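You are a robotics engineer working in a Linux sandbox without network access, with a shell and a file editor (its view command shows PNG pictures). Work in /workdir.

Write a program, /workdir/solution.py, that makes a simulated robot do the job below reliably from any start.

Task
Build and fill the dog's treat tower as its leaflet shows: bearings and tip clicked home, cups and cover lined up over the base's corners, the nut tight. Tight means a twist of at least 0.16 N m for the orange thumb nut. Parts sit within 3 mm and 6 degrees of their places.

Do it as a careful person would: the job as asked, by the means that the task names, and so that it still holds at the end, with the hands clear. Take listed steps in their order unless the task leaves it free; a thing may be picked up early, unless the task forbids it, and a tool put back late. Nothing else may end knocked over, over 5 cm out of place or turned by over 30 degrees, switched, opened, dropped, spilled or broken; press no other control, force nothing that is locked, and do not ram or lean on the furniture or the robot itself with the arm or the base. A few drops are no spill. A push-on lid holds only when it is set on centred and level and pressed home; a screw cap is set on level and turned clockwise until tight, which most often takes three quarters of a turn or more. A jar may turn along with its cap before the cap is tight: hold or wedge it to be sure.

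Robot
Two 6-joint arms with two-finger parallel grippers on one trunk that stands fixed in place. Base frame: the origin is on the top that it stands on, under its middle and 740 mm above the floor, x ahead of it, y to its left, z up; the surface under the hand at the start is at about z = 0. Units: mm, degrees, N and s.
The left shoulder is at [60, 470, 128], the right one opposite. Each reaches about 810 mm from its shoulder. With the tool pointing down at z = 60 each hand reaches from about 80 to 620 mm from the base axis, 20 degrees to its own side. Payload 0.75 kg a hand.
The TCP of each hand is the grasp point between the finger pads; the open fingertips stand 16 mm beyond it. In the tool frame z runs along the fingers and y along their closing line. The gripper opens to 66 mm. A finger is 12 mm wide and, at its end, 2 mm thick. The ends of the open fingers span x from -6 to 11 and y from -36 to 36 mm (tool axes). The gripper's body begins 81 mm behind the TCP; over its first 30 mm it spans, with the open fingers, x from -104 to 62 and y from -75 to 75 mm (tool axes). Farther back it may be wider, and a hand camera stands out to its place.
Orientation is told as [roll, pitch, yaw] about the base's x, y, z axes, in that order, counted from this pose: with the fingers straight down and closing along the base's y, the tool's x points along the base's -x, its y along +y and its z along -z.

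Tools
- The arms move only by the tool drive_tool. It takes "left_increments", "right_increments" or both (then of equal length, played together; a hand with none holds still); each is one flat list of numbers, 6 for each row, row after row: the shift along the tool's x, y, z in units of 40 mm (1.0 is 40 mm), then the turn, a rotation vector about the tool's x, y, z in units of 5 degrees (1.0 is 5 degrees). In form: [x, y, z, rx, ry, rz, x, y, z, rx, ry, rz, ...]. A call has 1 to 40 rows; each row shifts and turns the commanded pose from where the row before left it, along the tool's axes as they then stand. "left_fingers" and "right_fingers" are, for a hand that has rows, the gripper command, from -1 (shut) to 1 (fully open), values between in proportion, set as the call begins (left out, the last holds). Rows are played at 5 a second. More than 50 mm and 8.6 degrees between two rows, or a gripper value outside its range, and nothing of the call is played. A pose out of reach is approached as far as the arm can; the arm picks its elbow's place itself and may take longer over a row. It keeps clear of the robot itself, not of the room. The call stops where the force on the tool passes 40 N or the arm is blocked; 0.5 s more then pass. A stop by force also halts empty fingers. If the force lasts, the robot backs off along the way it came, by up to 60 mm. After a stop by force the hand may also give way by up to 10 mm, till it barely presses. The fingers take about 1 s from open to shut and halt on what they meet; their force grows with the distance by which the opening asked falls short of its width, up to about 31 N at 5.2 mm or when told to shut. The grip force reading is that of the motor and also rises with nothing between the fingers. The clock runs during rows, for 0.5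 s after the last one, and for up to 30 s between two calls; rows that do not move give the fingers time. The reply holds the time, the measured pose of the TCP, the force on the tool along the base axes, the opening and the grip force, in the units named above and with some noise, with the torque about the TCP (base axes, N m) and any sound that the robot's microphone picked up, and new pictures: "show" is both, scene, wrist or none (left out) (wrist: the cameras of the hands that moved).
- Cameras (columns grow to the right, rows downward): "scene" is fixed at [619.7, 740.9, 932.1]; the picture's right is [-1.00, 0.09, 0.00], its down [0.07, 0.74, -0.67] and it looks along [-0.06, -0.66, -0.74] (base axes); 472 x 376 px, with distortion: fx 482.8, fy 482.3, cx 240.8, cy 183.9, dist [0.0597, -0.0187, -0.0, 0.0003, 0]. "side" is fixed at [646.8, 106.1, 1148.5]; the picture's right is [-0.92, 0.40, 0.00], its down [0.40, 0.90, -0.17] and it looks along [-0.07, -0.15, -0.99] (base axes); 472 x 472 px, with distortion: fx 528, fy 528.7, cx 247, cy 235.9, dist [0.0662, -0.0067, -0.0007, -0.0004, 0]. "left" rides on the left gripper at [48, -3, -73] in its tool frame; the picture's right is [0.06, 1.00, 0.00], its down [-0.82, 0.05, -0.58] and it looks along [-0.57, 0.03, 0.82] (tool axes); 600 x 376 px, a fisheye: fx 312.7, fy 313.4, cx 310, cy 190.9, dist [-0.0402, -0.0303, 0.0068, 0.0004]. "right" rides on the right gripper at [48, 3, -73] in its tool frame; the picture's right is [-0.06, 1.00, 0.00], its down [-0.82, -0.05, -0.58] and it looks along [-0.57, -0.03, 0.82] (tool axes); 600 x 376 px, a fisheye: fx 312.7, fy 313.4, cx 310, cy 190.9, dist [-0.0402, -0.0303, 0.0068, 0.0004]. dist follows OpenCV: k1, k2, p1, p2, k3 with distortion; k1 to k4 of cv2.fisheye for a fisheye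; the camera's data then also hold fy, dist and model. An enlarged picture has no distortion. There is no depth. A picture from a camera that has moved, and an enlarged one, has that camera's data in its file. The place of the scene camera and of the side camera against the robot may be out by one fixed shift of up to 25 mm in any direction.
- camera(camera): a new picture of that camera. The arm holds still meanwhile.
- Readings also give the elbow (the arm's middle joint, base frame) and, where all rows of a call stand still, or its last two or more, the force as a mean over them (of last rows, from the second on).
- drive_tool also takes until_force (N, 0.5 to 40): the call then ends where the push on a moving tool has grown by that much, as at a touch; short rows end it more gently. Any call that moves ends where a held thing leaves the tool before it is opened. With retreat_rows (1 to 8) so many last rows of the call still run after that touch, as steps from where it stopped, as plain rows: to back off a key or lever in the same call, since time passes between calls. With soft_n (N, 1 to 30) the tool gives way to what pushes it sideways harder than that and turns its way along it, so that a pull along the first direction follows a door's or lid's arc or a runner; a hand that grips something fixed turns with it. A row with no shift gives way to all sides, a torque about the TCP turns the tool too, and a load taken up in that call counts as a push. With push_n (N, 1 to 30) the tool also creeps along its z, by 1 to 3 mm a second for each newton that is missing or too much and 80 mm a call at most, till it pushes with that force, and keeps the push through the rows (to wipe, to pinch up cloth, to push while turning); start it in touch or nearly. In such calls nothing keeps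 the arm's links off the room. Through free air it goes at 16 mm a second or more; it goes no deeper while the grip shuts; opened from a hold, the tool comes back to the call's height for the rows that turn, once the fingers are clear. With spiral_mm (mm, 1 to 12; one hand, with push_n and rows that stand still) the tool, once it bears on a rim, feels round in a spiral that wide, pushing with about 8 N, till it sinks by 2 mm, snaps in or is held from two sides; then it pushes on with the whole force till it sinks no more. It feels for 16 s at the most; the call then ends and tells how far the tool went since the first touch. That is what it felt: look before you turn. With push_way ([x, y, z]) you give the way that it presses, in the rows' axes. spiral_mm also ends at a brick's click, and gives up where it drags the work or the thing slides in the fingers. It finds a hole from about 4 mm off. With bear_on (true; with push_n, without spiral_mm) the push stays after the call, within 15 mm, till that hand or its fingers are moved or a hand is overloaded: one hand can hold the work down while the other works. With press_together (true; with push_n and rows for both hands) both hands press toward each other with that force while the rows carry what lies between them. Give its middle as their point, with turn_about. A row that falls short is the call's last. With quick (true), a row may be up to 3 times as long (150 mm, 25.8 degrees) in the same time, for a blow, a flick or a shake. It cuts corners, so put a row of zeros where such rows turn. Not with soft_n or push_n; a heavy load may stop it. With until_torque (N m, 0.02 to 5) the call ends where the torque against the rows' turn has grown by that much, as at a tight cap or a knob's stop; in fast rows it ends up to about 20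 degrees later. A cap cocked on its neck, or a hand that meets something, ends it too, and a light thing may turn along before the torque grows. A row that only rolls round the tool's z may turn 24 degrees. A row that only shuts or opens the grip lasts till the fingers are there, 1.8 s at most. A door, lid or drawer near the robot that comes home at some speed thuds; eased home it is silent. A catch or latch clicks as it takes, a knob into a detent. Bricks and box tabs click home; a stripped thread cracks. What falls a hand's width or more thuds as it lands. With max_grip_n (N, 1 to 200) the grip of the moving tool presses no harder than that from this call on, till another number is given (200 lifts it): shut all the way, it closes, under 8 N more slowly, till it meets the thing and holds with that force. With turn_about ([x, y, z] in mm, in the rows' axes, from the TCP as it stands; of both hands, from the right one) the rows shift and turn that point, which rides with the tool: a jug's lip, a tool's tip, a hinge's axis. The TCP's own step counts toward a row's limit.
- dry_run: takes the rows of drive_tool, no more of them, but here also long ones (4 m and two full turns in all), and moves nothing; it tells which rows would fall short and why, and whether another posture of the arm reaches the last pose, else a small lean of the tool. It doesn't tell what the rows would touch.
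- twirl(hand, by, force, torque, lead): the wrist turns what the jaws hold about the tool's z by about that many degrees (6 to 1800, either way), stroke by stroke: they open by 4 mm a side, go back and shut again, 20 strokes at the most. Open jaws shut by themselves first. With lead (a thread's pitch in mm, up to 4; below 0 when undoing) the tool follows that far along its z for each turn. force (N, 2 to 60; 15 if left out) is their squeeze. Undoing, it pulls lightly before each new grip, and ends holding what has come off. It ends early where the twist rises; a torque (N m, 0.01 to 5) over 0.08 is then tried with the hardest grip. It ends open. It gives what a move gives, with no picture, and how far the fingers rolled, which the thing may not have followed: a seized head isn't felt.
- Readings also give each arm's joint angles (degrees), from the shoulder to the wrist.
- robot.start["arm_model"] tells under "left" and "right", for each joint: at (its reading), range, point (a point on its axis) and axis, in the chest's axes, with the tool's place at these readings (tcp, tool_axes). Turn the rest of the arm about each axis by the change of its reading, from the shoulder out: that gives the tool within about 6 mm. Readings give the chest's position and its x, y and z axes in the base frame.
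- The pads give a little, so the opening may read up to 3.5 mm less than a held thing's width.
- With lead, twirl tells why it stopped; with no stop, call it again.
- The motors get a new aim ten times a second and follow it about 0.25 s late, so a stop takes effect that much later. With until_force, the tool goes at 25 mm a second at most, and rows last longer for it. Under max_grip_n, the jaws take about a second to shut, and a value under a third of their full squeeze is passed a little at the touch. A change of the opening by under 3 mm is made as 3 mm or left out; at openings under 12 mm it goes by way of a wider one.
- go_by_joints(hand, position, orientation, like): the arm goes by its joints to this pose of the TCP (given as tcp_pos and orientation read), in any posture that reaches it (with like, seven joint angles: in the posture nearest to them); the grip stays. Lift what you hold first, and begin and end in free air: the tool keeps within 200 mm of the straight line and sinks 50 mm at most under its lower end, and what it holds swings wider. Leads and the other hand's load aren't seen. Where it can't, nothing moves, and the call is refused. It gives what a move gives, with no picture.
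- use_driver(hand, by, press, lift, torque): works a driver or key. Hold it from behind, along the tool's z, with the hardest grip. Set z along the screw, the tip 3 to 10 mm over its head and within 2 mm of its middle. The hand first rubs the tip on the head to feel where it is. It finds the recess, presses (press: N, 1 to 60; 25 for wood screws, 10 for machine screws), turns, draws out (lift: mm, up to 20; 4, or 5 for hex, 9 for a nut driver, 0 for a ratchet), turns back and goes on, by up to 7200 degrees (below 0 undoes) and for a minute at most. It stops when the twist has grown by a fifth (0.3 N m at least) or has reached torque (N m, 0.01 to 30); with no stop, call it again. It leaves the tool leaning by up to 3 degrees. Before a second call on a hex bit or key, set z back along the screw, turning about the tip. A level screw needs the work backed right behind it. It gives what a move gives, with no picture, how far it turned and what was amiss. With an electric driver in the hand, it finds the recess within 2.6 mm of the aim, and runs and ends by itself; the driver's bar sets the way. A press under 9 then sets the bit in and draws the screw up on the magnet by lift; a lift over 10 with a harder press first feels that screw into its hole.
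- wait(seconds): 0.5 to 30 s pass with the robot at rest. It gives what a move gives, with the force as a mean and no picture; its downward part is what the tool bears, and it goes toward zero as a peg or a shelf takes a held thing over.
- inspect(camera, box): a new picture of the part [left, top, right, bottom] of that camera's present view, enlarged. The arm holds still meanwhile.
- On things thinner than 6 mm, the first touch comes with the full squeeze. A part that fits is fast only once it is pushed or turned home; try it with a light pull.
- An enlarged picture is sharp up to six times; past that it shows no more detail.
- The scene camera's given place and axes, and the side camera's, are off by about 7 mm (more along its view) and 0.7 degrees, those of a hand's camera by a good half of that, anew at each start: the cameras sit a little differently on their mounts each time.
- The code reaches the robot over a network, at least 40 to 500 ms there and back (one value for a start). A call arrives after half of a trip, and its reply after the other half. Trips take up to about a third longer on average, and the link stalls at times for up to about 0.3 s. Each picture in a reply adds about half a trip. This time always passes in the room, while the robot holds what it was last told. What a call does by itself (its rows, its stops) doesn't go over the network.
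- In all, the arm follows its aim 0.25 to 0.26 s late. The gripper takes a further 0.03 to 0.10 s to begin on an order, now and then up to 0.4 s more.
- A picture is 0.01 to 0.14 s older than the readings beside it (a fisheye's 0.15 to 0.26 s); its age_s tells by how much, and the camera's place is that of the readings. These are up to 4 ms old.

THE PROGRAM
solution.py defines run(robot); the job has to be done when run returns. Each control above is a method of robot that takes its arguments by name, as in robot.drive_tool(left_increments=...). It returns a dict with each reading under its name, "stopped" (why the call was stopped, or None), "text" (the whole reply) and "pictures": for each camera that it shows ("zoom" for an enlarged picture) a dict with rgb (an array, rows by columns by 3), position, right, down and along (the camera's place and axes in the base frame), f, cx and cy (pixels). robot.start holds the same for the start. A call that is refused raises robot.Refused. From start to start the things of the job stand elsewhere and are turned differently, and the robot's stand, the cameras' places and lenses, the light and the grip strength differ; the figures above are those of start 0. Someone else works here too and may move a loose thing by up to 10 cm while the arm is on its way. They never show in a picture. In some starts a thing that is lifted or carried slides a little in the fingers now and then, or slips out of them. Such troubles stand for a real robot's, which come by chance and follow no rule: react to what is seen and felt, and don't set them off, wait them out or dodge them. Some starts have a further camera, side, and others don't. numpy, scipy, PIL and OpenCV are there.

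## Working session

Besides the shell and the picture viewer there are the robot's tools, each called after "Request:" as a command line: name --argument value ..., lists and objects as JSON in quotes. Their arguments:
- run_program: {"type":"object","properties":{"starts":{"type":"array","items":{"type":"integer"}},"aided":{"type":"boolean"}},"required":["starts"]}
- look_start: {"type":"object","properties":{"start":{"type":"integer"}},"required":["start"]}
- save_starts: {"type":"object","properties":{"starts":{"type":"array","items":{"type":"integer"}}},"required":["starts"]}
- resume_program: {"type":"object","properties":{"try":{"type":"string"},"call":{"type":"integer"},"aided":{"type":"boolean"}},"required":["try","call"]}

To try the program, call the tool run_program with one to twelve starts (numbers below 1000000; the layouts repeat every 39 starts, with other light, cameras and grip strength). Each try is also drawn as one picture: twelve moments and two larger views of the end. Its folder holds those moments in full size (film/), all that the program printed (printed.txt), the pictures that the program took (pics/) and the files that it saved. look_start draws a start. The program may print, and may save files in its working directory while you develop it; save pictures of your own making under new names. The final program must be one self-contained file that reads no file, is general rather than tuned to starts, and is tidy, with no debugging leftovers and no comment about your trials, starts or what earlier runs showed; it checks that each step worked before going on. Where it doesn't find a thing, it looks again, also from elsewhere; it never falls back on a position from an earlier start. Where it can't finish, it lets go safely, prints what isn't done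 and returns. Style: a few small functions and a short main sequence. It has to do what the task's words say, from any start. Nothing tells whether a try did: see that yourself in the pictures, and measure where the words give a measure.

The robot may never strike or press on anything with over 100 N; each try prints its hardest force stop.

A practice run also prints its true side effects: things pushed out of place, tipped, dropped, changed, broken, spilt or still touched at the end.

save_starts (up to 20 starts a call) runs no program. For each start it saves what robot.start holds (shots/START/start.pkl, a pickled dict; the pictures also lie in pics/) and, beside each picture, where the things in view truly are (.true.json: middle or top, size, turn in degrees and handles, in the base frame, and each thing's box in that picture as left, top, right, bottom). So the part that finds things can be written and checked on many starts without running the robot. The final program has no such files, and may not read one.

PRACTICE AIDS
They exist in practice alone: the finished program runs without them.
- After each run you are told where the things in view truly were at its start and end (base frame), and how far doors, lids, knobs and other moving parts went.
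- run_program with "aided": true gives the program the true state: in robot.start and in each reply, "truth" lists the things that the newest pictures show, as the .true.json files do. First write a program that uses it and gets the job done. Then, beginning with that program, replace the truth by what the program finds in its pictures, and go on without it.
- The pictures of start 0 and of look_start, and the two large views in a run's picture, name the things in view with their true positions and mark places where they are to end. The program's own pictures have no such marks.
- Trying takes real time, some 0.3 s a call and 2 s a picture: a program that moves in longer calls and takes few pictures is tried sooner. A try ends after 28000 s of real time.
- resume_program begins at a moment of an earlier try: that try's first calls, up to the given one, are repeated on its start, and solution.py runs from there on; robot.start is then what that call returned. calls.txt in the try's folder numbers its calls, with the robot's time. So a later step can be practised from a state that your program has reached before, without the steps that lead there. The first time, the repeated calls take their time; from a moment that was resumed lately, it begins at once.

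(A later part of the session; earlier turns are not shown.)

```bash
cd /workdir; cat src/a_geo.py src/b_see.py src/c_parts.py
```

```text
import cv2
import numpy as np
from scipy.optimize import least_squares
from scipy.spatial.transform import Rotation

UP = np.array([0.0, 0.0, 1.0])


class Trouble(Exception):
    """A step that can't be finished."""


class Slipped(Exception):
    """The fingers have lost what they held."""


# ---------------------------------------------------------------- frames

def frame(place=(0, 0, 0), axes=None):
    T = np.eye(4)
    T[:3, 3] = place
    if axes is not None:
        T[:3, :3] = axes
    return T


def turn(order, *degrees):
    return Rotation.from_euler(order, degrees if len(degrees) > 1 else degrees[0], degrees=True).as_matrix()


def squared(axes):
    """The nearest true rotation to three rounded axes."""
    u, _, v = np.linalg.svd(np.array(axes, float).T)
    return u @ v


def apply(T, points):
    return np.asarray(points, float) @ T[:3, :3].T + T[:3, 3]


def nudged(T, step):
    """T shifted by step[:3] and turned about its own origin by the rotation vector step[3:]."""
    return frame(T[:3, 3] + step[:3], cv2.Rodrigues(np.array(step[3:], float))[0] @ T[:3, :3])


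def lifted(T, height):
    return frame(T[:3, 3] + height * UP, T[:3, :3])


def backed(T, distance):
    return T @ frame((0, 0, -distance))


def gap(A, B):
    """The step that nudges A onto B."""
    return np.r_[B[:3, 3] - A[:3, 3], Rotation.from_matrix(B[:3, :3] @ A[:3, :3].T).as_rotvec()]


def yaw_of(T):
    return np.degrees(np.arctan2(T[1, 0] - T[0, 1], T[0, 0] + T[1, 1]))


def tilt_of(T):
    return np.degrees(np.arccos(min(1.0, T[2, 2])))


def wrapped(angle, period=360):
    return (angle + period / 2) % period - period / 2


inv = np.linalg.inv
norm = np.linalg.norm


# ---------------------------------------------------------------- pictures

FIXED = (0, 0, 0, 0, 0, 0)


class Pose:
    """An estimated frame with the doubt (mm and degrees, about the base's axes) that a fit may spend on it.

    sway tells how it moves with the 30 errors of the two arms, for a pose that rides on one."""

    def __init__(self, T, doubt=FIXED, sway=np.zeros((6, 30))):
        self.T, self.doubt, self.sway = T, doubt, sway


def camera_frame(picture):
    return frame(picture["position"], squared([picture["right"], picture["down"], picture["along"]]))


class View:
    """A picture with the pose of its camera."""

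    def __init__(self, picture, pose):
        self.picture, self.pose = picture, pose
        self.focal = np.array([picture["f"], picture.get("fy", picture["f"])])
        self.centre = np.array([picture["cx"], picture["cy"]])
        self.model, self.dist = picture.get("model"), picture.get("dist")
        self.rgb = cv2.GaussianBlur(picture["rgb"].astype(np.float32), (0, 0), 0.8)
        self.size = np.array(self.rgb.shape[1::-1])
        self.maps = {}

    @property
    def T(self):
        return self.pose.T

    def project(self, points):
        d = apply(inv(self.T), points)
        if self.model == "fisheye":
            r = np.maximum(norm(d[..., :2], axis=-1, keepdims=True), 1e-9)
            angle = np.minimum(np.arctan2(r, d[..., 2:]), 1.35)
            flat = d[..., :2] / r * angle * np.polyval([*self.dist[::-1], 1], angle ** 2)
        else:
            flat = d[..., :2] / np.maximum(d[..., 2:], 1.0)
            if self.model:
                flat = flat * np.polyval([self.dist[1], self.dist[0], 1], np.minimum((flat ** 2).sum(-1), 1))[..., None]
        return flat * self.focal + self.centre

    def scale(self, point):
        """Pixels to the millimetre at a point."""
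        return self.focal[0] / norm(point - self.T[:3, 3])

    def holds(self, pixels, margin=2):
        return ((pixels >= margin) & (pixels < self.size - 1 - margin)).all(-1)

    def likeness(self, colour):
        """How much each pixel looks like a colour, 0 to 1."""
        if colour not in self.maps:
            self.maps[colour] = likeness(self.rgb, colour)
        return self.maps[colour]


# hue and its leeway (degrees), then the saturation and the brightness as (none, full, full, none)
COLOURS = {
    "teal": (168, 28, (0.10, 0.22, 1, 2), (0, 0.05, 1, 2)),
    "yellow": (46, 12, (0.50, 0.66, 1, 2), (0.05, 0.15, 1, 2)),
    "pink": (344, 16, (0.12, 0.28, 0.8, 0.95), (0.05, 0.15, 1, 2)),
    "blue": (220, 22, (0.20, 0.36, 1, 2), (0.03, 0.1, 1, 2)),
    "red": (1, 11, (0.30, 0.48, 1, 2), (0.05, 0.15, 1, 2)),
    "orange": (22, 10, (0.25, 0.45, 1, 2), (0.15, 0.3, 1, 2)),
    "liver": (19, 11, (0.22, 0.36, 0.85, 1), (0, 0.04, 0.7, 0.9)),
    "spinach": (80, 22, (0.20, 0.36, 1, 2), (0, 0.05, 1, 2)),
    "oat": (44, 18, (0.08, 0.18, 0.5, 0.65), (0.1, 0.25, 1, 2)),
    "finger": (0, 400, (-1, 0, 0.45, 0.6), (-1, 0, 0.25, 0.4)),
    "steel": (0, 400, (-1, 0, 1, 2), (-1, 0, 1, 2)),
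}


def likeness(rgb, colour):
    hue, leeway, saturation, brightness = COLOURS[colour]
    h, s, v = cv2.split(cv2.cvtColor(rgb / np.float32(255), cv2.COLOR_RGB2HSV))
    alike = np.clip(2.5 - 2 * np.abs(wrapped(h - hue)) / leeway, 0, 1)
    return (alike * np.interp(s, saturation, (0, 1, 1, 0)) * np.interp(v, brightness, (0, 1, 1, 0))).astype(np.float32)


def sample(image, pixels):
    pixels = pixels.astype(np.float32)
    return cv2.remap(image, pixels[..., 0], pixels[..., 1], cv2.INTER_LINEAR, borderMode=cv2.BORDER_REPLICATE)


# ---------------------------------------------------------------- shapes

def ring(radius, z, centre=(0, 0)):
    angles = np.linspace(0, 2 * np.pi, 48, endpoint=False)
    return np.c_[centre[0] + radius * np.cos(angles), centre[1] + radius * np.sin(angles), np.full(48, z)]


def drum(radius, low, high, bevel=0.0, centre=(0, 0)):
    levels = ((radius - bevel, low), (radius, low + bevel), (radius, high - bevel), (radius - bevel, high))
    return np.vstack([ring(r, z, centre) for r, z in levels])


def block(xs, ys, zs):
    return np.array([(x, y, z) for x in xs for y in ys for z in zs], float)


def thrice(*point_sets):
    return [points @ turn("z", angle).T for points in point_sets for angle in (0, 120, 240)]


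class Shape:
    """Convex solids of one colour, and creases: rings with +1 where it is lighter inside, -1 where outside."""

    def __init__(self, colour, solids, creases=(), hidden=None):
        self.colour, self.solids, self.creases, self.hidden = colour, solids, creases, hidden
        points = np.vstack(solids)
        self.middle = np.array([0, 0, (points[:, 2].min() + points[:, 2].max()) / 2])
        self.radius = norm(points - self.middle, axis=1).max()


def silhouette(view, shape, T, size=None, origin=0):
    mask = np.zeros((view.size if size is None else size)[::-1], np.uint8)
    for solid in shape.solids:
        pixels = np.clip(view.project(apply(T, solid)) - origin, -5000, 5000)
        cv2.fillConvexPoly(mask, cv2.convexHull(np.round(pixels * 16).astype(np.int32)), 1, shift=4)
    return mask


def edge_points(view, shape, T):
    """Points of the shape's edges as this view should show them: places, picture normals, kinds (0: outline)."""
    spacing = max(4.0, shape.radius * view.scale(apply(T, shape.middle)) / 25)
    mask = silhouette(view, shape, T)
    loops = [(solid, 0) for solid in shape.solids] + list(shape.creases)
    places, normals, kinds = [np.zeros((0, 3))], [np.zeros((0, 2))], [np.zeros(0)]
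    for points, kind in loops:
        pixels = view.project(apply(T, points))
        order = cv2.convexHull(pixels.astype(np.float32), returnPoints=False).ravel()
        order = np.r_[order, order[0]]
        sides = np.diff(pixels[order], axis=0)
        run = np.r_[0, np.cumsum(norm(sides, axis=1))]
        stations = np.arange(spacing / 2, min(run[-1], 4000), spacing)
        side = sides[np.searchsorted(run, stations) - 1]
        place = np.stack([np.interp(stations, run, points[order, axis]) for axis in range(3)], -1)
        normal = side[:, ::-1] * (1, -1) / norm(side, axis=1, keepdims=True)
        beyond = view.project(apply(T, place)) + 3 * normal
        keep = view.holds(beyond, 6)
        if shape.hidden:
            keep &= ~shape.hidden(place)
        if kind == 0:
            column, row = np.round(beyond[keep]).astype(int).T
            keep[keep] = mask[row, column] == 0
        places.append(place[keep])
        normals.append(normal[keep])
        kinds.append(np.full(keep.sum(), kind))
    return np.vstack(places), np.vstack(normals), np.concatenate(kinds)


def seek_edges(view, colour, pixels, normals, kinds, reach):
    """For each edge point the offset (pixels) to the likeliest edge within reach, and its strength, 0 to 1."""
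    stride = max(1.0, reach / 12)
    offsets = np.arange(-np.ceil(reach / stride) - 3, np.ceil(reach / stride) + 4) * stride
    spots = pixels[:, None] + offsets[:, None] * normals[:, None]
    along = 1.5 * normals[:, None, ::-1] * (1, -1)
    rgb = sum(sample(view.rgb, spots + k * along) for k in (-1, 0, 1)) / 3
    own, finger = sample(view.likeness(colour), spots), sample(view.likeness("finger"), spots)
    change = (rgb[:, 4:-2] - rgb[:, 2:-4]) / (rgb[:, 3:-3].mean(-1, keepdims=True) + 60)
    inner, outer = own[:, :-6], own[:, 6:]
    contrast = 1.0 if colour == "steel" else np.clip(1.5 * (inner - outer) + 0.15 * inner, 0, 1)
    outline = norm(change, axis=-1) * contrast * (1 - 0.9 * finger[:, 6:])
    crease = np.maximum(-kinds[:, None] * change.mean(-1), 0) * np.minimum(inner, outer)
    score = np.where(kinds[:, None] == 0, outline, crease) * view.holds(spots[:, 3:-3])
    offsets, rows = offsets[3:-3], np.arange(len(pixels))
    best = np.argmax(score * np.exp(-(offsets / reach) ** 2), axis=1)
    inside = np.clip(best, 1, len(offsets) - 2)
    steep = np.where(kinds[:, None] == 0, norm(change, axis=-1), score)
    before, peak, after = (steep[rows, inside + k] for k in (-1, 0, 1))
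    fraction = np.clip(0.5 * (after - before) / np.maximum(2 * peak - before - after, 1e-6), -1, 1)
    return offsets[best] + fraction * stride, np.clip(score[rows, best] / 0.06, 0, 1) * (best == inside)


def fit(sights, reaches=(4, 2.5, 1.5, 1, 0.7, 0.7)):
    """Moves all doubtful poses until the shapes' edges lie on the pictures' edges, sought within each reach (mm).

    A sight is (view, shape, pose). Returns for each the share of its edge points that found an edge."""
    poses = list({id(p): p for view, _, pose in sights for p in (view.pose, pose)}.values())
    starts = [pose.T for pose in poses]
    doubts = np.concatenate([np.r_[pose.doubt[:3], np.radians(pose.doubt[3:])] for pose in poses])
    doubts = np.c_[np.diag(doubts), np.vstack([pose.sway for pose in poses])]
    x = np.zeros(doubts.shape[1])
    for reach in reaches:
        terms = [edge_terms(sight, poses, reach) for sight in sights]
        miss, slopes, leeway, strength, trust = (np.concatenate(column) for column in zip(*terms))
        slopes, step = slopes @ doubts, 0 * x
        for _ in range(8):
            weight = trust * strength / (1 + ((miss + slopes @ step) / leeway) ** 2) ** 2
            step = -np.linalg.solve(slopes.T * weight @ slopes + np.eye(len(x)), slopes.T * weight @ miss + x)
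        x += step
        for pose, start, change in zip(poses, starts, (doubts @ x).reshape(-1, 6)):
            pose.T = nudged(start, change)
    found = np.split(strength * (np.abs(miss + slopes @ step) < 1.5 * leeway), np.cumsum([len(t[0]) for t in terms])[:-1])
    return [float(share.sum() / max(len(share), 8)) for share in found]


def edge_terms(sight, poses, reach):
    """For each edge point of a sight: its miss in pixels, how the poses change that, and how far to believe it."""
    view, shape, pose = sight
    points, normals, kinds = edge_points(view, shape, pose.T)
    points, scale = apply(pose.T, points), view.scale(apply(pose.T, shape.middle))
    pixels, span = view.project(points), max(2.5, reach * scale)
    offsets, strength = seek_edges(view, shape.colour, pixels, normals, kinds, span) if len(points) else (kinds, kinds)
    gradient = ((view.project(points + 0.1 * np.eye(3)[:, None]) - pixels) * normals).sum(-1).T / 0.1
    slopes = np.zeros((len(points), len(poses), 6))
    for moved, sign in ((pose, 1), (view.pose, -1)):
        slopes[:, poses.index(moved)] += sign * np.c_[gradient, np.cross(points - moved.T[:3, 3], gradient)]
    trust = min(1, 40 / max(1, strength.sum())) / (0.5 + 0.15 * scale) ** 2
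    return -offsets, slopes.reshape(-1, 6 * len(poses)), np.full(len(points), span / 3), strength, np.full(len(points), trust)


def match(view, shape, T, reach):
    """Slides the shape's silhouette over its colour by up to reach mm. Returns the score and the shifted frame."""
    middle = apply(T, shape.middle)
    scale = view.scale(middle)
    corners = view.project(apply(T, np.vstack(shape.solids)))
    rim, slide = int(min(4 * scale, 20)) + 2, int(reach * scale) + 1
    low, high = corners.min(0).astype(int) - rim, corners.max(0).astype(int) + rim
    if (high - low > 3 * view.size).any():
        return 0.0, T
    inside = silhouette(view, shape, T, high - low, low)
    around = cv2.dilate(inside, cv2.getStructuringElement(cv2.MORPH_ELLIPSE, (2 * rim - 1,) * 2)) - inside
    pattern = (inside / max(1, inside.sum()) - around / max(1, around.sum())).astype(np.float32)
    window = cv2.warpAffine(view.likeness(shape.colour), np.c_[np.eye(2), slide - low], tuple(map(int, high - low + 2 * slide)))
    _, score, _, best = cv2.minMaxLoc(cv2.matchTemplate(window, pattern, cv2.TM_CCORR))
    sight = middle - view.T[:3, 3]
    across = np.linalg.svd(sight[None])[2][1:]
    slopes = view.project(middle + across) - view.project(middle)
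    return score, frame(T[:3, 3] + np.linalg.solve(slopes.T, np.array(best) - slide) @ across, T[:3, :3])


# ---------------------------------------------------------------- the parts, each from the middle of its foot

BOARD = 9.0                 # the board's top
CUP = 48.0                  # from the rod to a cup's middle
KNOB = 55.0                 # from the rod to a knob of the cover
ROD = 112.0                 # from the base's foot to the rod's end
BASE_TOP, TIER_PITCH, SEAT, FLOOR = 12.0, 21.0, 14.0, 4.5
TIERS, TREATS = ("teal", "yellow", "pink"), ("liver", "spinach", "oat")


def tier_shape(colour):
    solids = thrice(drum(20.95, 0, 20, 0.5, (-CUP, 0)), block((-30, -10), (-8, 8), (0, 11.7))) + [drum(14.2, 0, 17.6, 0.5)]
    return Shape(colour, solids, [(rim, -1) for rim in thrice(ring(17.8, 20, (-CUP, 0)))])


SHAPES = {
    "base": Shape("blue", [np.vstack(thrice(drum(25.85, 0, BASE_TOP, 0.8, (-47.65, 0))))],
                  hidden=lambda points: (points[:, 2] < 3) & (norm(points[:, :2], axis=1) < 64)),
    "rod": Shape("steel", [np.vstack([ring(3.95, 72), ring(3.95, ROD - 1), ring(3, ROD)])],
                 hidden=lambda points: points[:, 2] < 73),
    "cover": Shape("blue", thrice(drum(20.9, 0, 5.2, 0.5, (-CUP, 0)), drum(6.8, 2, 16.3, 1.5, (-KNOB, 0)),
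                                  block((-30, -10), (-8.2, 8.2), (0, 4.6))) + [drum(14.2, 0, 10.5, 0.5)]),
    "bearing": Shape("red", [ring(9.43, 7)]),
    "nut": Shape("orange", [np.vstack([ring(14.9, 3.3), ring(14.9, 12.1), ring(14.57, 13.1)])],
                 [(ring(4, 13.1), -1), (ring(14.57, 13.1), 1)]),
    "tip": Shape("red", [np.vstack([drum(8.93, 0, 14.4, 0.3), ring(5.3, 18.7)])]),
    **{colour: tier_shape(colour) for colour in TIERS},
    **{colour: Shape(colour, [drum(11.1, 0, 13, 0.8)]) for colour in TREATS},
}
LOBED = ("base", "cover") + TIERS
RESTS = {**dict.fromkeys(SHAPES, BOARD), **dict.fromkeys(TREATS, BOARD + 1.5), "bearing": BOARD + 6}   # mat, stands


def finger_shape(width):
    """The ends of both fingers, in the tool's frame."""
    return Shape("finger", [np.vstack([block((-1.25, 8.5), side * (width / 2 + np.array([0, 1.5])), [16]),
                                       block((-6.75, 15.55), side * (width / 2 + np.array([0, 13.2])), [-16])])
                            for side in (-1, 1)], hidden=lambda points: points[:, 2] < -14)


class Part(Pose):
    def __init__(self, kind, T):
        super().__init__(T)
        self.kind, self.shape, self.score = kind, SHAPES[kind], 0.0

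    @property
    def middle(self):
        return apply(self.T, self.shape.middle)


# ---------------------------------------------------------------- finding them

GRID = np.stack(np.meshgrid(np.arange(200, 850, 2.0), np.arange(-550, 550, 2.0), indexing="ij"), -1)


def candidates(view, kind, strip=(200, 850), known=()):
    """Parts of this kind that the view may show on the board, within a strip of x and apart from the known ones."""
    shape = SHAPES[kind]
    free = np.ones(view.size[::-1], np.float32)
    for part in known:
        free[cv2.dilate(silhouette(view, part.shape, part.T), np.ones((7, 7))) > 0] = 0
    pixels = view.project(np.dstack([GRID, np.full(GRID.shape[:2], RESTS[kind] + shape.middle[2])]))
    alike = (sample(view.likeness(shape.colour) * free, pixels) * view.holds(pixels)).astype(np.float32)
    blobs = cv2.GaussianBlur(alike, (0, 0), shape.radius / 4) - cv2.GaussianBlur(alike, (0, 0), shape.radius / 2)
    peaks = (blobs > 0.02) & (blobs == cv2.dilate(blobs, np.ones((int(shape.radius),) * 2)))
    peaks &= (GRID[..., 0] > strip[0]) & (GRID[..., 0] < strip[1])
    found = []
    for place in GRID[peaks][np.argsort(-blobs[peaks])][:6]:
        part = Part(kind, frame((*place, RESTS[kind])))
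        part.score, part.T = best_match(view, kind, part.T, 0.7 * shape.radius, 60)
        if part.score > 0.15 and in_view(view, [part]):
            part.doubt = (3, 3, 0, 0, 0, 5) if kind in LOBED else (3, 3, 3, 0, 0, 0)
            part.score *= fit([(view, shape, part)], (3, 2, 1.5, 1))[0]
            part.doubt = FIXED
            found.append(part)
    return found


def best_match(view, kind, T, reach, swing):
    """The best score and frame for a part near T, at its height, and turned by up to swing degrees."""
    yaws = np.arange(-swing, swing + 1, 10) if kind in LOBED else [0]
    trials = (match(view, SHAPES[kind], T @ frame(axes=turn("z", yaw)), reach) for yaw in yaws)
    score, best = max(trials, key=lambda trial: trial[0])
    sight = apply(best, SHAPES[kind].middle) - view.T[:3, 3]
    return score, frame(best[:3, 3] + sight * (T[2, 3] - best[2, 3]) / sight[2], best[:3, :3])


def share_out(found, wanted):
    """Takes the best candidates, as many of each kind as are wanted and no two in one place."""
    parts, wanted = [], list(wanted)
    for part in sorted(found, key=lambda part: -part.score):
        apart = all(norm(part.middle - other.middle) > 0.6 * max(part.shape.radius, other.shape.radius, 25) for other in parts)
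        if part.score > 0.15 and part.kind in wanted and apart:
            wanted.remove(part.kind)
            parts.append(part)
    return parts


def in_view(view, parts):
    """The sights that a view offers of these parts."""
    return [(view, part.shape, part) for part in parts if view.holds(view.project(part.middle), 5)
            and view.T[2, 3] - part.middle[2] > 0.25 * norm(view.T[:3, 3] - part.middle)]
```

```bash
cd /workdir; cp -r src bak/src_4; cat src/d_arm.py src/e_bench.py
```

```text
# ---------------------------------------------------------------- arms

FINGERS_DOWN = np.diag([-1.0, 1.0, -1.0])
SIX = [0, 1, 3, 4, 5, 6]
TIP = 16.0                  # from the TCP to the fingers' ends
WRIST = 200.0               # from the wrist to the TCP
STRETCH = 592.0             # from the shoulder to the wrist, at the most
OPEN = 66.0
CLEAR = 185.0               # a height of the TCP at which what it carries clears the rod
STIFFNESS = np.array([43, 265, 227, 40, 140, 40])    # of the joints, in N m to the radian
# how large an arm's errors may be: its stand's pose in the map (6), its joints' zeros (6), their sag (3)
ERRORS = np.r_[25, 25, 4, np.radians([0.3, 0.3, 1.5] + [1.5] * 6 + [1.0] * 3)]


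def hand_axes(heading, lean):
    """The tool pointing down, then leant so that the fingers point toward heading. The jaws close level."""
    return turn("ZY", heading, -lean) @ FINGERS_DOWN


class Arm:
    """One arm, moved in the frame of the map, with its joints' friction and errors allowed for."""

    def __init__(self, robot, name):
        self.robot, self.name = robot, name
        model = robot.start["arm_model"][name]
        chest = np.array(robot.start["chest position"])
        self.side = 1 if name == "left" else -1
        self.zero, self.range = np.radians(model["at"])[SIX], np.radians(model["range"])[SIX]
        self.points, self.axes = np.array(model["point"])[SIX] + chest, np.array(model["axis"])[SIX]
        self.rest = frame(np.array(model["tcp"]) + chest, squared(model["tool_axes"]))
        self.errors = np.zeros(15)
        self.sightings, self.heard = [], ""
        self.note(robot.start)
        self.lens = View(robot.start["pictures"][name], None)
        self.mount = self.told_mount = inv(self.chain(self.q)[0]) @ camera_frame(self.lens.picture)
        self.hold = None            # the frame of the part that it holds, in the tool's frame
        self.reset()

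    def chain(self, q):
        """The tool's frame at joint angles q, its Jacobian and the joints' places."""
        T, axes, points = np.eye(4), [], []
        for axis, point, angle in zip(self.axes, self.points, q - self.zero):
            axes.append(T[:3, :3] @ axis)
            points.append(T[:3, :3] @ point + T[:3, 3])
            R = cv2.Rodrigues(axis / norm(axis) * angle)[0]
            T = T @ frame(point - R @ point, R)
        T, axes, points = T @ self.rest, np.array(axes), np.array(points)
        return T, np.vstack([np.cross(axes, T[:3, 3] - points).T, axes.T]), points

    def modelled(self, q, errors):
        levers = self.chain(q)[1][2, [1, 2, 4]] / 500
        bent = q + errors[6:12]
        bent[[1, 2, 4]] += errors[12:] * levers
        return nudged(np.eye(4), errors[:6]) @ self.chain(bent)[0]

    def pose_at(self, q):
        return self.modelled(q, self.errors)

    def find_fingers(self, views):
        """Finds the camera's place on the hand from the open fingers in its pictures."""
        mount, shape = Pose(self.told_mount, (4, 4, 4, 0.2, 0.2, 0.2)), finger_shape(OPEN)
        fit([(View(view.picture, mount), shape, Pose(np.eye(4))) for view in views], (8, 6, 5, 4, 3, 2, 1, 0.7, 0.7))
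        self.mount = mount.T

    def learn(self):
        """Fits the arm's errors to where its camera has been seen to be."""
        noise = np.r_[[0.7] * 3, np.radians([0.2] * 3)]

        def misses(x):
            return np.r_[x, np.ravel([gap(self.modelled(q, x * ERRORS), seen.T @ inv(self.mount)) / noise for q, seen in self.sightings])]

        result = least_squares(misses, self.errors / ERRORS, loss="soft_l1", f_scale=2)
        self.errors = result.x * ERRORS

    def tie(self, q, pose):
        """Puts a camera's pose where the arm's errors have it, and lets it move with them."""
        pose.T, pose.doubt, pose.sway = self.modelled(q, self.errors) @ self.mount, (0.5, 0.5, 0.5, 0.1, 0.1, 0.1), np.zeros((6, 30))
        for k, change in enumerate(np.diag(ERRORS) / 100):
            pose.sway[:, k + 15 * (self.side > 0)] = 100 * gap(pose.T, self.modelled(q, self.errors + change) @ self.mount)

    def solve(self, T, q, forward=None):
        """Joint angles near q that bring the tool to T, or None."""
        for _ in range(40):
            step = np.linalg.solve(self.chain(q)[1], gap((forward or self.pose_at)(q), T))
            q = q + step * min(1, 0.25 / max(np.abs(step).max(), 1e-9))
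            if np.abs(step).max() < 2e-5:
                return q if ((q > self.range[:, 0]) & (q < self.range[:, 1])).all() else None
        return None

    def note(self, reply):
        """Takes in a reply's readings. The tool's pose is told more finely than the joints."""
        name = self.name
        told = frame(reply[name + "_tcp_pos"], turn("xyz", *reply[name + "_orientation"]) @ FINGERS_DOWN)
        q = np.radians(reply[name + "_joint angles"])[SIX]
        T, jacobian, _ = self.chain(q)
        weight = np.r_[np.full(3, 1 / 0.08), np.full(3, 1 / np.radians(0.04))]
        rows = np.vstack([jacobian * weight[:, None], np.eye(6) / np.radians(0.05)])
        self.q = q + np.linalg.lstsq(rows, np.r_[gap(T, told) * weight, np.zeros(6)], rcond=None)[0]
        self.width, self.force = reply[name + "_width"], np.array(reply[name + "_force"])
        self.reply = reply
        self.heard += "".join(line for line in reply["text"].splitlines() if line.startswith("heard"))

    @property
    def T(self):
        return self.pose_at(self.q)

    def lead(self, q, way):
        """How far each joint's aim has to be ahead of it to carry it against friction (way: -1 to 1)."""
        points = self.chain(q)[2]
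        reach = norm((points[4] - points[1])[:2])
        rising = np.array([0.11, -0.0006 * reach, -0.15, 0.21, 0.04, 0.05])
        falling = np.array([-0.11, -0.0041 * reach, -0.88, -0.12, -0.28, -0.05])
        return np.radians((rising + falling) / 2 + way * (rising - falling) / 2)

    def reset(self):
        """Sets the motors' aim, which rows only add to, so that the arm stays where it is."""
        self.way = np.zeros(6)
        self.aim = self.q + self.lead(self.q, self.way)
        T = self.chain(self.aim)[0]
        orientation = Rotation.from_matrix(T[:3, :3] @ FINGERS_DOWN).as_euler("xyz", degrees=True)
        self.note(self.robot.go_by_joints(hand=self.name, position=T[:3, 3].tolist(), orientation=orientation.tolist(),
                                          like=self.reply[self.name + "_joint angles"]))

    def play(self, aims, still=1, **options):
        """Sends joint aims as rows of drive_tool."""
        rows, T = [], self.chain(self.aim)[0]
        for aim in aims:
            step = gap(T, self.chain(aim)[0])
            parts = int(max(norm(step[:3]) / 48, np.degrees(norm(step[3:])) / 8.3)) + 1
            for _ in range(parts):
                rows.append(np.r_[step[:3] @ T[:3, :3] / 40, np.degrees(step[3:] @ T[:3, :3]) / 5] / parts)
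                T = nudged(T, step / parts)
        rows += [np.zeros(6)] * still
        self.aim = aims[-1] if len(aims) else self.aim
        for first in range(0, len(rows), 40):
            increments = {self.name + "_increments": np.ravel(rows[first:first + 40]).tolist()}
            self.note(self.robot.drive_tool(**increments, **options))
            stopped = self.reply["stopped"]
            if stopped:
                self.other.note(self.reply)
                self.other.reset()
                self.reset()
            if self.hold is not None and self.width < 5:
                lost, self.hold = self.T @ self.hold, None
                raise Slipped(lost)
            if stopped:
                return False
        return True

    def track(self, goals, pace):
        """Joint angles along straight lines through the goals, pace mm to a row."""
        q, T, path = self.q, self.T, []
        for goal in goals:
            step = gap(T, goal)
            parts = int(max(norm(step[:3]), 250 * norm(step[3:])) / pace) + 1
            for _ in range(parts):
                T = nudged(T, step / parts)
                q = self.solve(T, q)
                if q is None:
                    raise Trouble(f"the {self.name} hand can't reach {np.round(T[:3, 3])}")
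                path.append(q)
        return path

    def move(self, *goals, pace=25, **options):
        """Moves through the goals. Tells whether it got through without a stop."""
        aims, last, way = [], self.q, np.zeros(6)
        for q in self.track(goals, pace):
            way = np.clip(way * (way * (q - last) > 0) + (q - last) / np.radians(0.06), -1, 1)
            if np.abs(way - self.way)[:3].max() > 0.5:
                aims.append(last + self.lead(last, 0.85 * way))
            aims.append(q + self.lead(q, way))
            self.way, last = way, q
        return self.play(aims, **options)

    def push(self, q, force, **options):
        """Stays at the joint angles q and bears down with this force, through the joints' springs."""
        self.way = np.zeros(6)
        aim = q + self.lead(q, self.way) - force * self.chain(q)[1][2] / 1000 / STIFFNESS
        return self.play(np.linspace(self.aim, aim, 2 + int(np.degrees(np.abs(aim - self.aim).max()) / 0.6))[1:], **options)

    def relax(self):
        self.push(self.q, 0)

    def heading_to(self, place):
        x, y = (place - self.points[0])[:2]
        return np.degrees(np.arctan2(y, x))

    def reaches(self, T):
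        """Whether the tool gets to T with the elbow still a little bent."""
        wrist = apply(inv(nudged(np.eye(4), self.errors[:6])) @ T, (0, 0, -WRIST))
        return norm(wrist - self.points[1]) < STRETCH

    def facing(self, target, swing, lean, distance, above=0.3):
        """The tool's frame that has the target that far from the camera, a little above its picture's middle."""
        for lean in range(lean, 50):
            axes = hand_axes(self.heading_to(target) + swing, lean)
            T = frame(target - axes @ apply(self.mount, distance * np.array([0, -np.sin(above), np.cos(above)])), axes)
            if self.reaches(T):
                break
        return T

    def raised(self, T):
        """T brought up to a height that clears everything, and in as far as the arm needs."""
        T, inward = lifted(T, max(0, CLEAR - T[2, 3])), turn("z", self.heading_to(T[:3, 3])) @ (-2, 0, 0)
        for _ in range(100):
            T = T if self.reaches(T) else frame(T[:3, 3] + inward, T[:3, :3])
        return T

    def travel(self, goal, **options):
        return self.move(self.raised(self.T), self.raised(goal), goal, pace=35, **options)

    def park(self):
        self.travel(frame((340, 400 * self.side, 240), hand_axes(-10 * self.side, 10)))

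    def off(self, goal):
        """How far the fingertips are from where the goal has them, in mm."""
        return norm(apply(self.T, (0, 0, TIP)) - apply(goal, (0, 0, TIP)))

    def fingers(self, width, force=200, still=3):
        options = {self.name + "_fingers": float(np.clip(width / 33 - 1, -1, 1)), "max_grip_n": force}
        self.push(self.q, 0, still=still, **options)
        return self.width


# ---------------------------------------------------------------- the bench: both arms, the cameras and a map of the parts

SMALL = ["nut", "tip"] + 3 * ["bearing", "liver", "spinach", "oat"]


def outline_of(parts, margin=0.0):
    """Points that enclose some parts."""
    points = np.vstack([apply(part.T, np.vstack(part.shape.solids)) for part in parts])
    return np.vstack([points + margin * step for step in (*np.eye(3), *-np.eye(3))])


class Bench:
    def __init__(self, robot):
        self.robot = robot
        self.arms = self.left, self.right = Arm(robot, "left"), Arm(robot, "right")
        self.left.other, self.right.other = self.right, self.left
        picture = robot.start["pictures"]["scene"]
        self.scene = View(picture, Pose(camera_frame(picture)))
        self.loose, self.tower = [], []

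    def picture(self, camera, view, points=None):
        """A new picture from the camera that the view stands for, enlarged to some points if these are given."""
        if points is None:
            return View(self.robot.camera(camera=camera)["pictures"][camera], view.pose)
        pixels = view.project(points)
        low, high = np.clip(pixels.min(0), 0, view.size - 24), np.clip(pixels.max(0), 24, view.size)
        box = np.r_[np.minimum(low, high - 24), high].round().astype(int).tolist()
        return View(self.robot.inspect(camera=camera, box=box)["pictures"]["zoom"], view.pose)

    def scene_view(self, points=None):
        return self.picture("scene", self.scene, points)

    def hand_views(self, arm, *point_sets):
        arm.lens.pose = Pose(arm.T @ arm.mount)
        return [self.picture(arm.name, arm.lens, points) for points in point_sets]

    def hand_view(self, arm, points=None):
        return self.hand_views(arm, points)[0]

    def survey(self):
        """Maps the large parts, and with them the scene camera and both arms."""
        for arm in self.arms:
            arm.park()
        whole = self.scene_view()
        parts = share_out([part for kind in LOBED for part in candidates(whole, kind)], LOBED)
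        if len(parts) < len(LOBED):
            raise Trouble("not all of the large parts are to be seen")
        self.base = next(part for part in parts if part.kind == "base")
        self.loose, self.tower = [part for part in parts if part is not self.base], [self.base]
        views = [self.scene_view(outline_of([part], 20)) for part in parts]
        self.adjust(views, parts, (8, 6, 4, 3, 2, 1.5, 1))
        for arm in self.arms:
            views += self.tour(arm, parts)
        for _ in range(2):
            for arm in self.arms:
                for q, pose in arm.sightings:
                    arm.tie(q, pose)
            self.adjust(views, parts, (4, 3, 2, 1.5, 1, 1))
            for arm in self.arms:
                arm.learn()
        spread = outline_of(parts)[:, 0]
        self.strip = (spread.min() - 30, spread.max() + 40)

    def adjust(self, views, parts, reaches):
        """Fits the parts' places and the cameras' poses to all views at once."""
        self.scene.pose.doubt = (15, 15, 15, 1, 1, 1)
        for part in parts:
            part.doubt = (8, 8, 0, 0, 0, 8)
        fit([sight for view in views for sight in in_view(view, parts)], reaches)
        for pose in parts + [self.scene.pose]:
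            pose.doubt = FIXED

    def tour(self, arm, parts):
        """Looks at the parts from several sides to learn the arm's errors. Returns the views."""
        stops = [(self.base, 0, 22, 270), (self.base, 42, 38, 225), (self.base, -42, 38, 225), (self.base, 0, 32, 220)]
        stops += [(part, 0, 12, 220) for part in parts if part.middle[1] * arm.side > 100]
        views = []
        for part, swing, lean, distance in stops:
            arm.travel(arm.facing(part.middle, swing, lean, distance), still=3)
            view = self.hand_view(arm)
            view.pose.T = nudged(view.pose.T, gap(match(view, part.shape, part.T, 20 if views else 70)[1], part.T))
            view.pose.doubt = (15, 15, 15, 4, 4, 4)
            if fit([(view, part.shape, part)], (10, 7, 5, 3, 2))[0] > 0.4:
                fit(in_view(view, parts), (7, 5, 3, 2, 1.5, 1))
                views.append(view)
                arm.sightings.append((arm.q, view.pose))
                arm.find_fingers(views)
                arm.learn()
        arm.park()
        if len(views) < 2:
            raise Trouble(f"the {arm.name} hand's camera doesn't find the base")
        return views

    def search(self, arm, wanted):
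        """Looks over the arm's half of the board for small parts."""
        views = []
        for y in (110, 270):
            area = block(self.strip, arm.side * (y + np.array([-110, 110])), (0, 30))
            views.append(self.scene_view(area))
        for y in (110, 270):
            for x in (self.strip[0] + 90, self.strip[1] - 100):
                arm.travel(arm.facing(np.array([x, arm.side * y, BOARD]), 0, 8, 260), still=3)
                views.append(self.hand_view(arm))
        arm.park()
        return share_out([part for view in views for kind in set(wanted) for part in candidates(view, kind, self.strip, self.tower + self.loose)], wanted)
```

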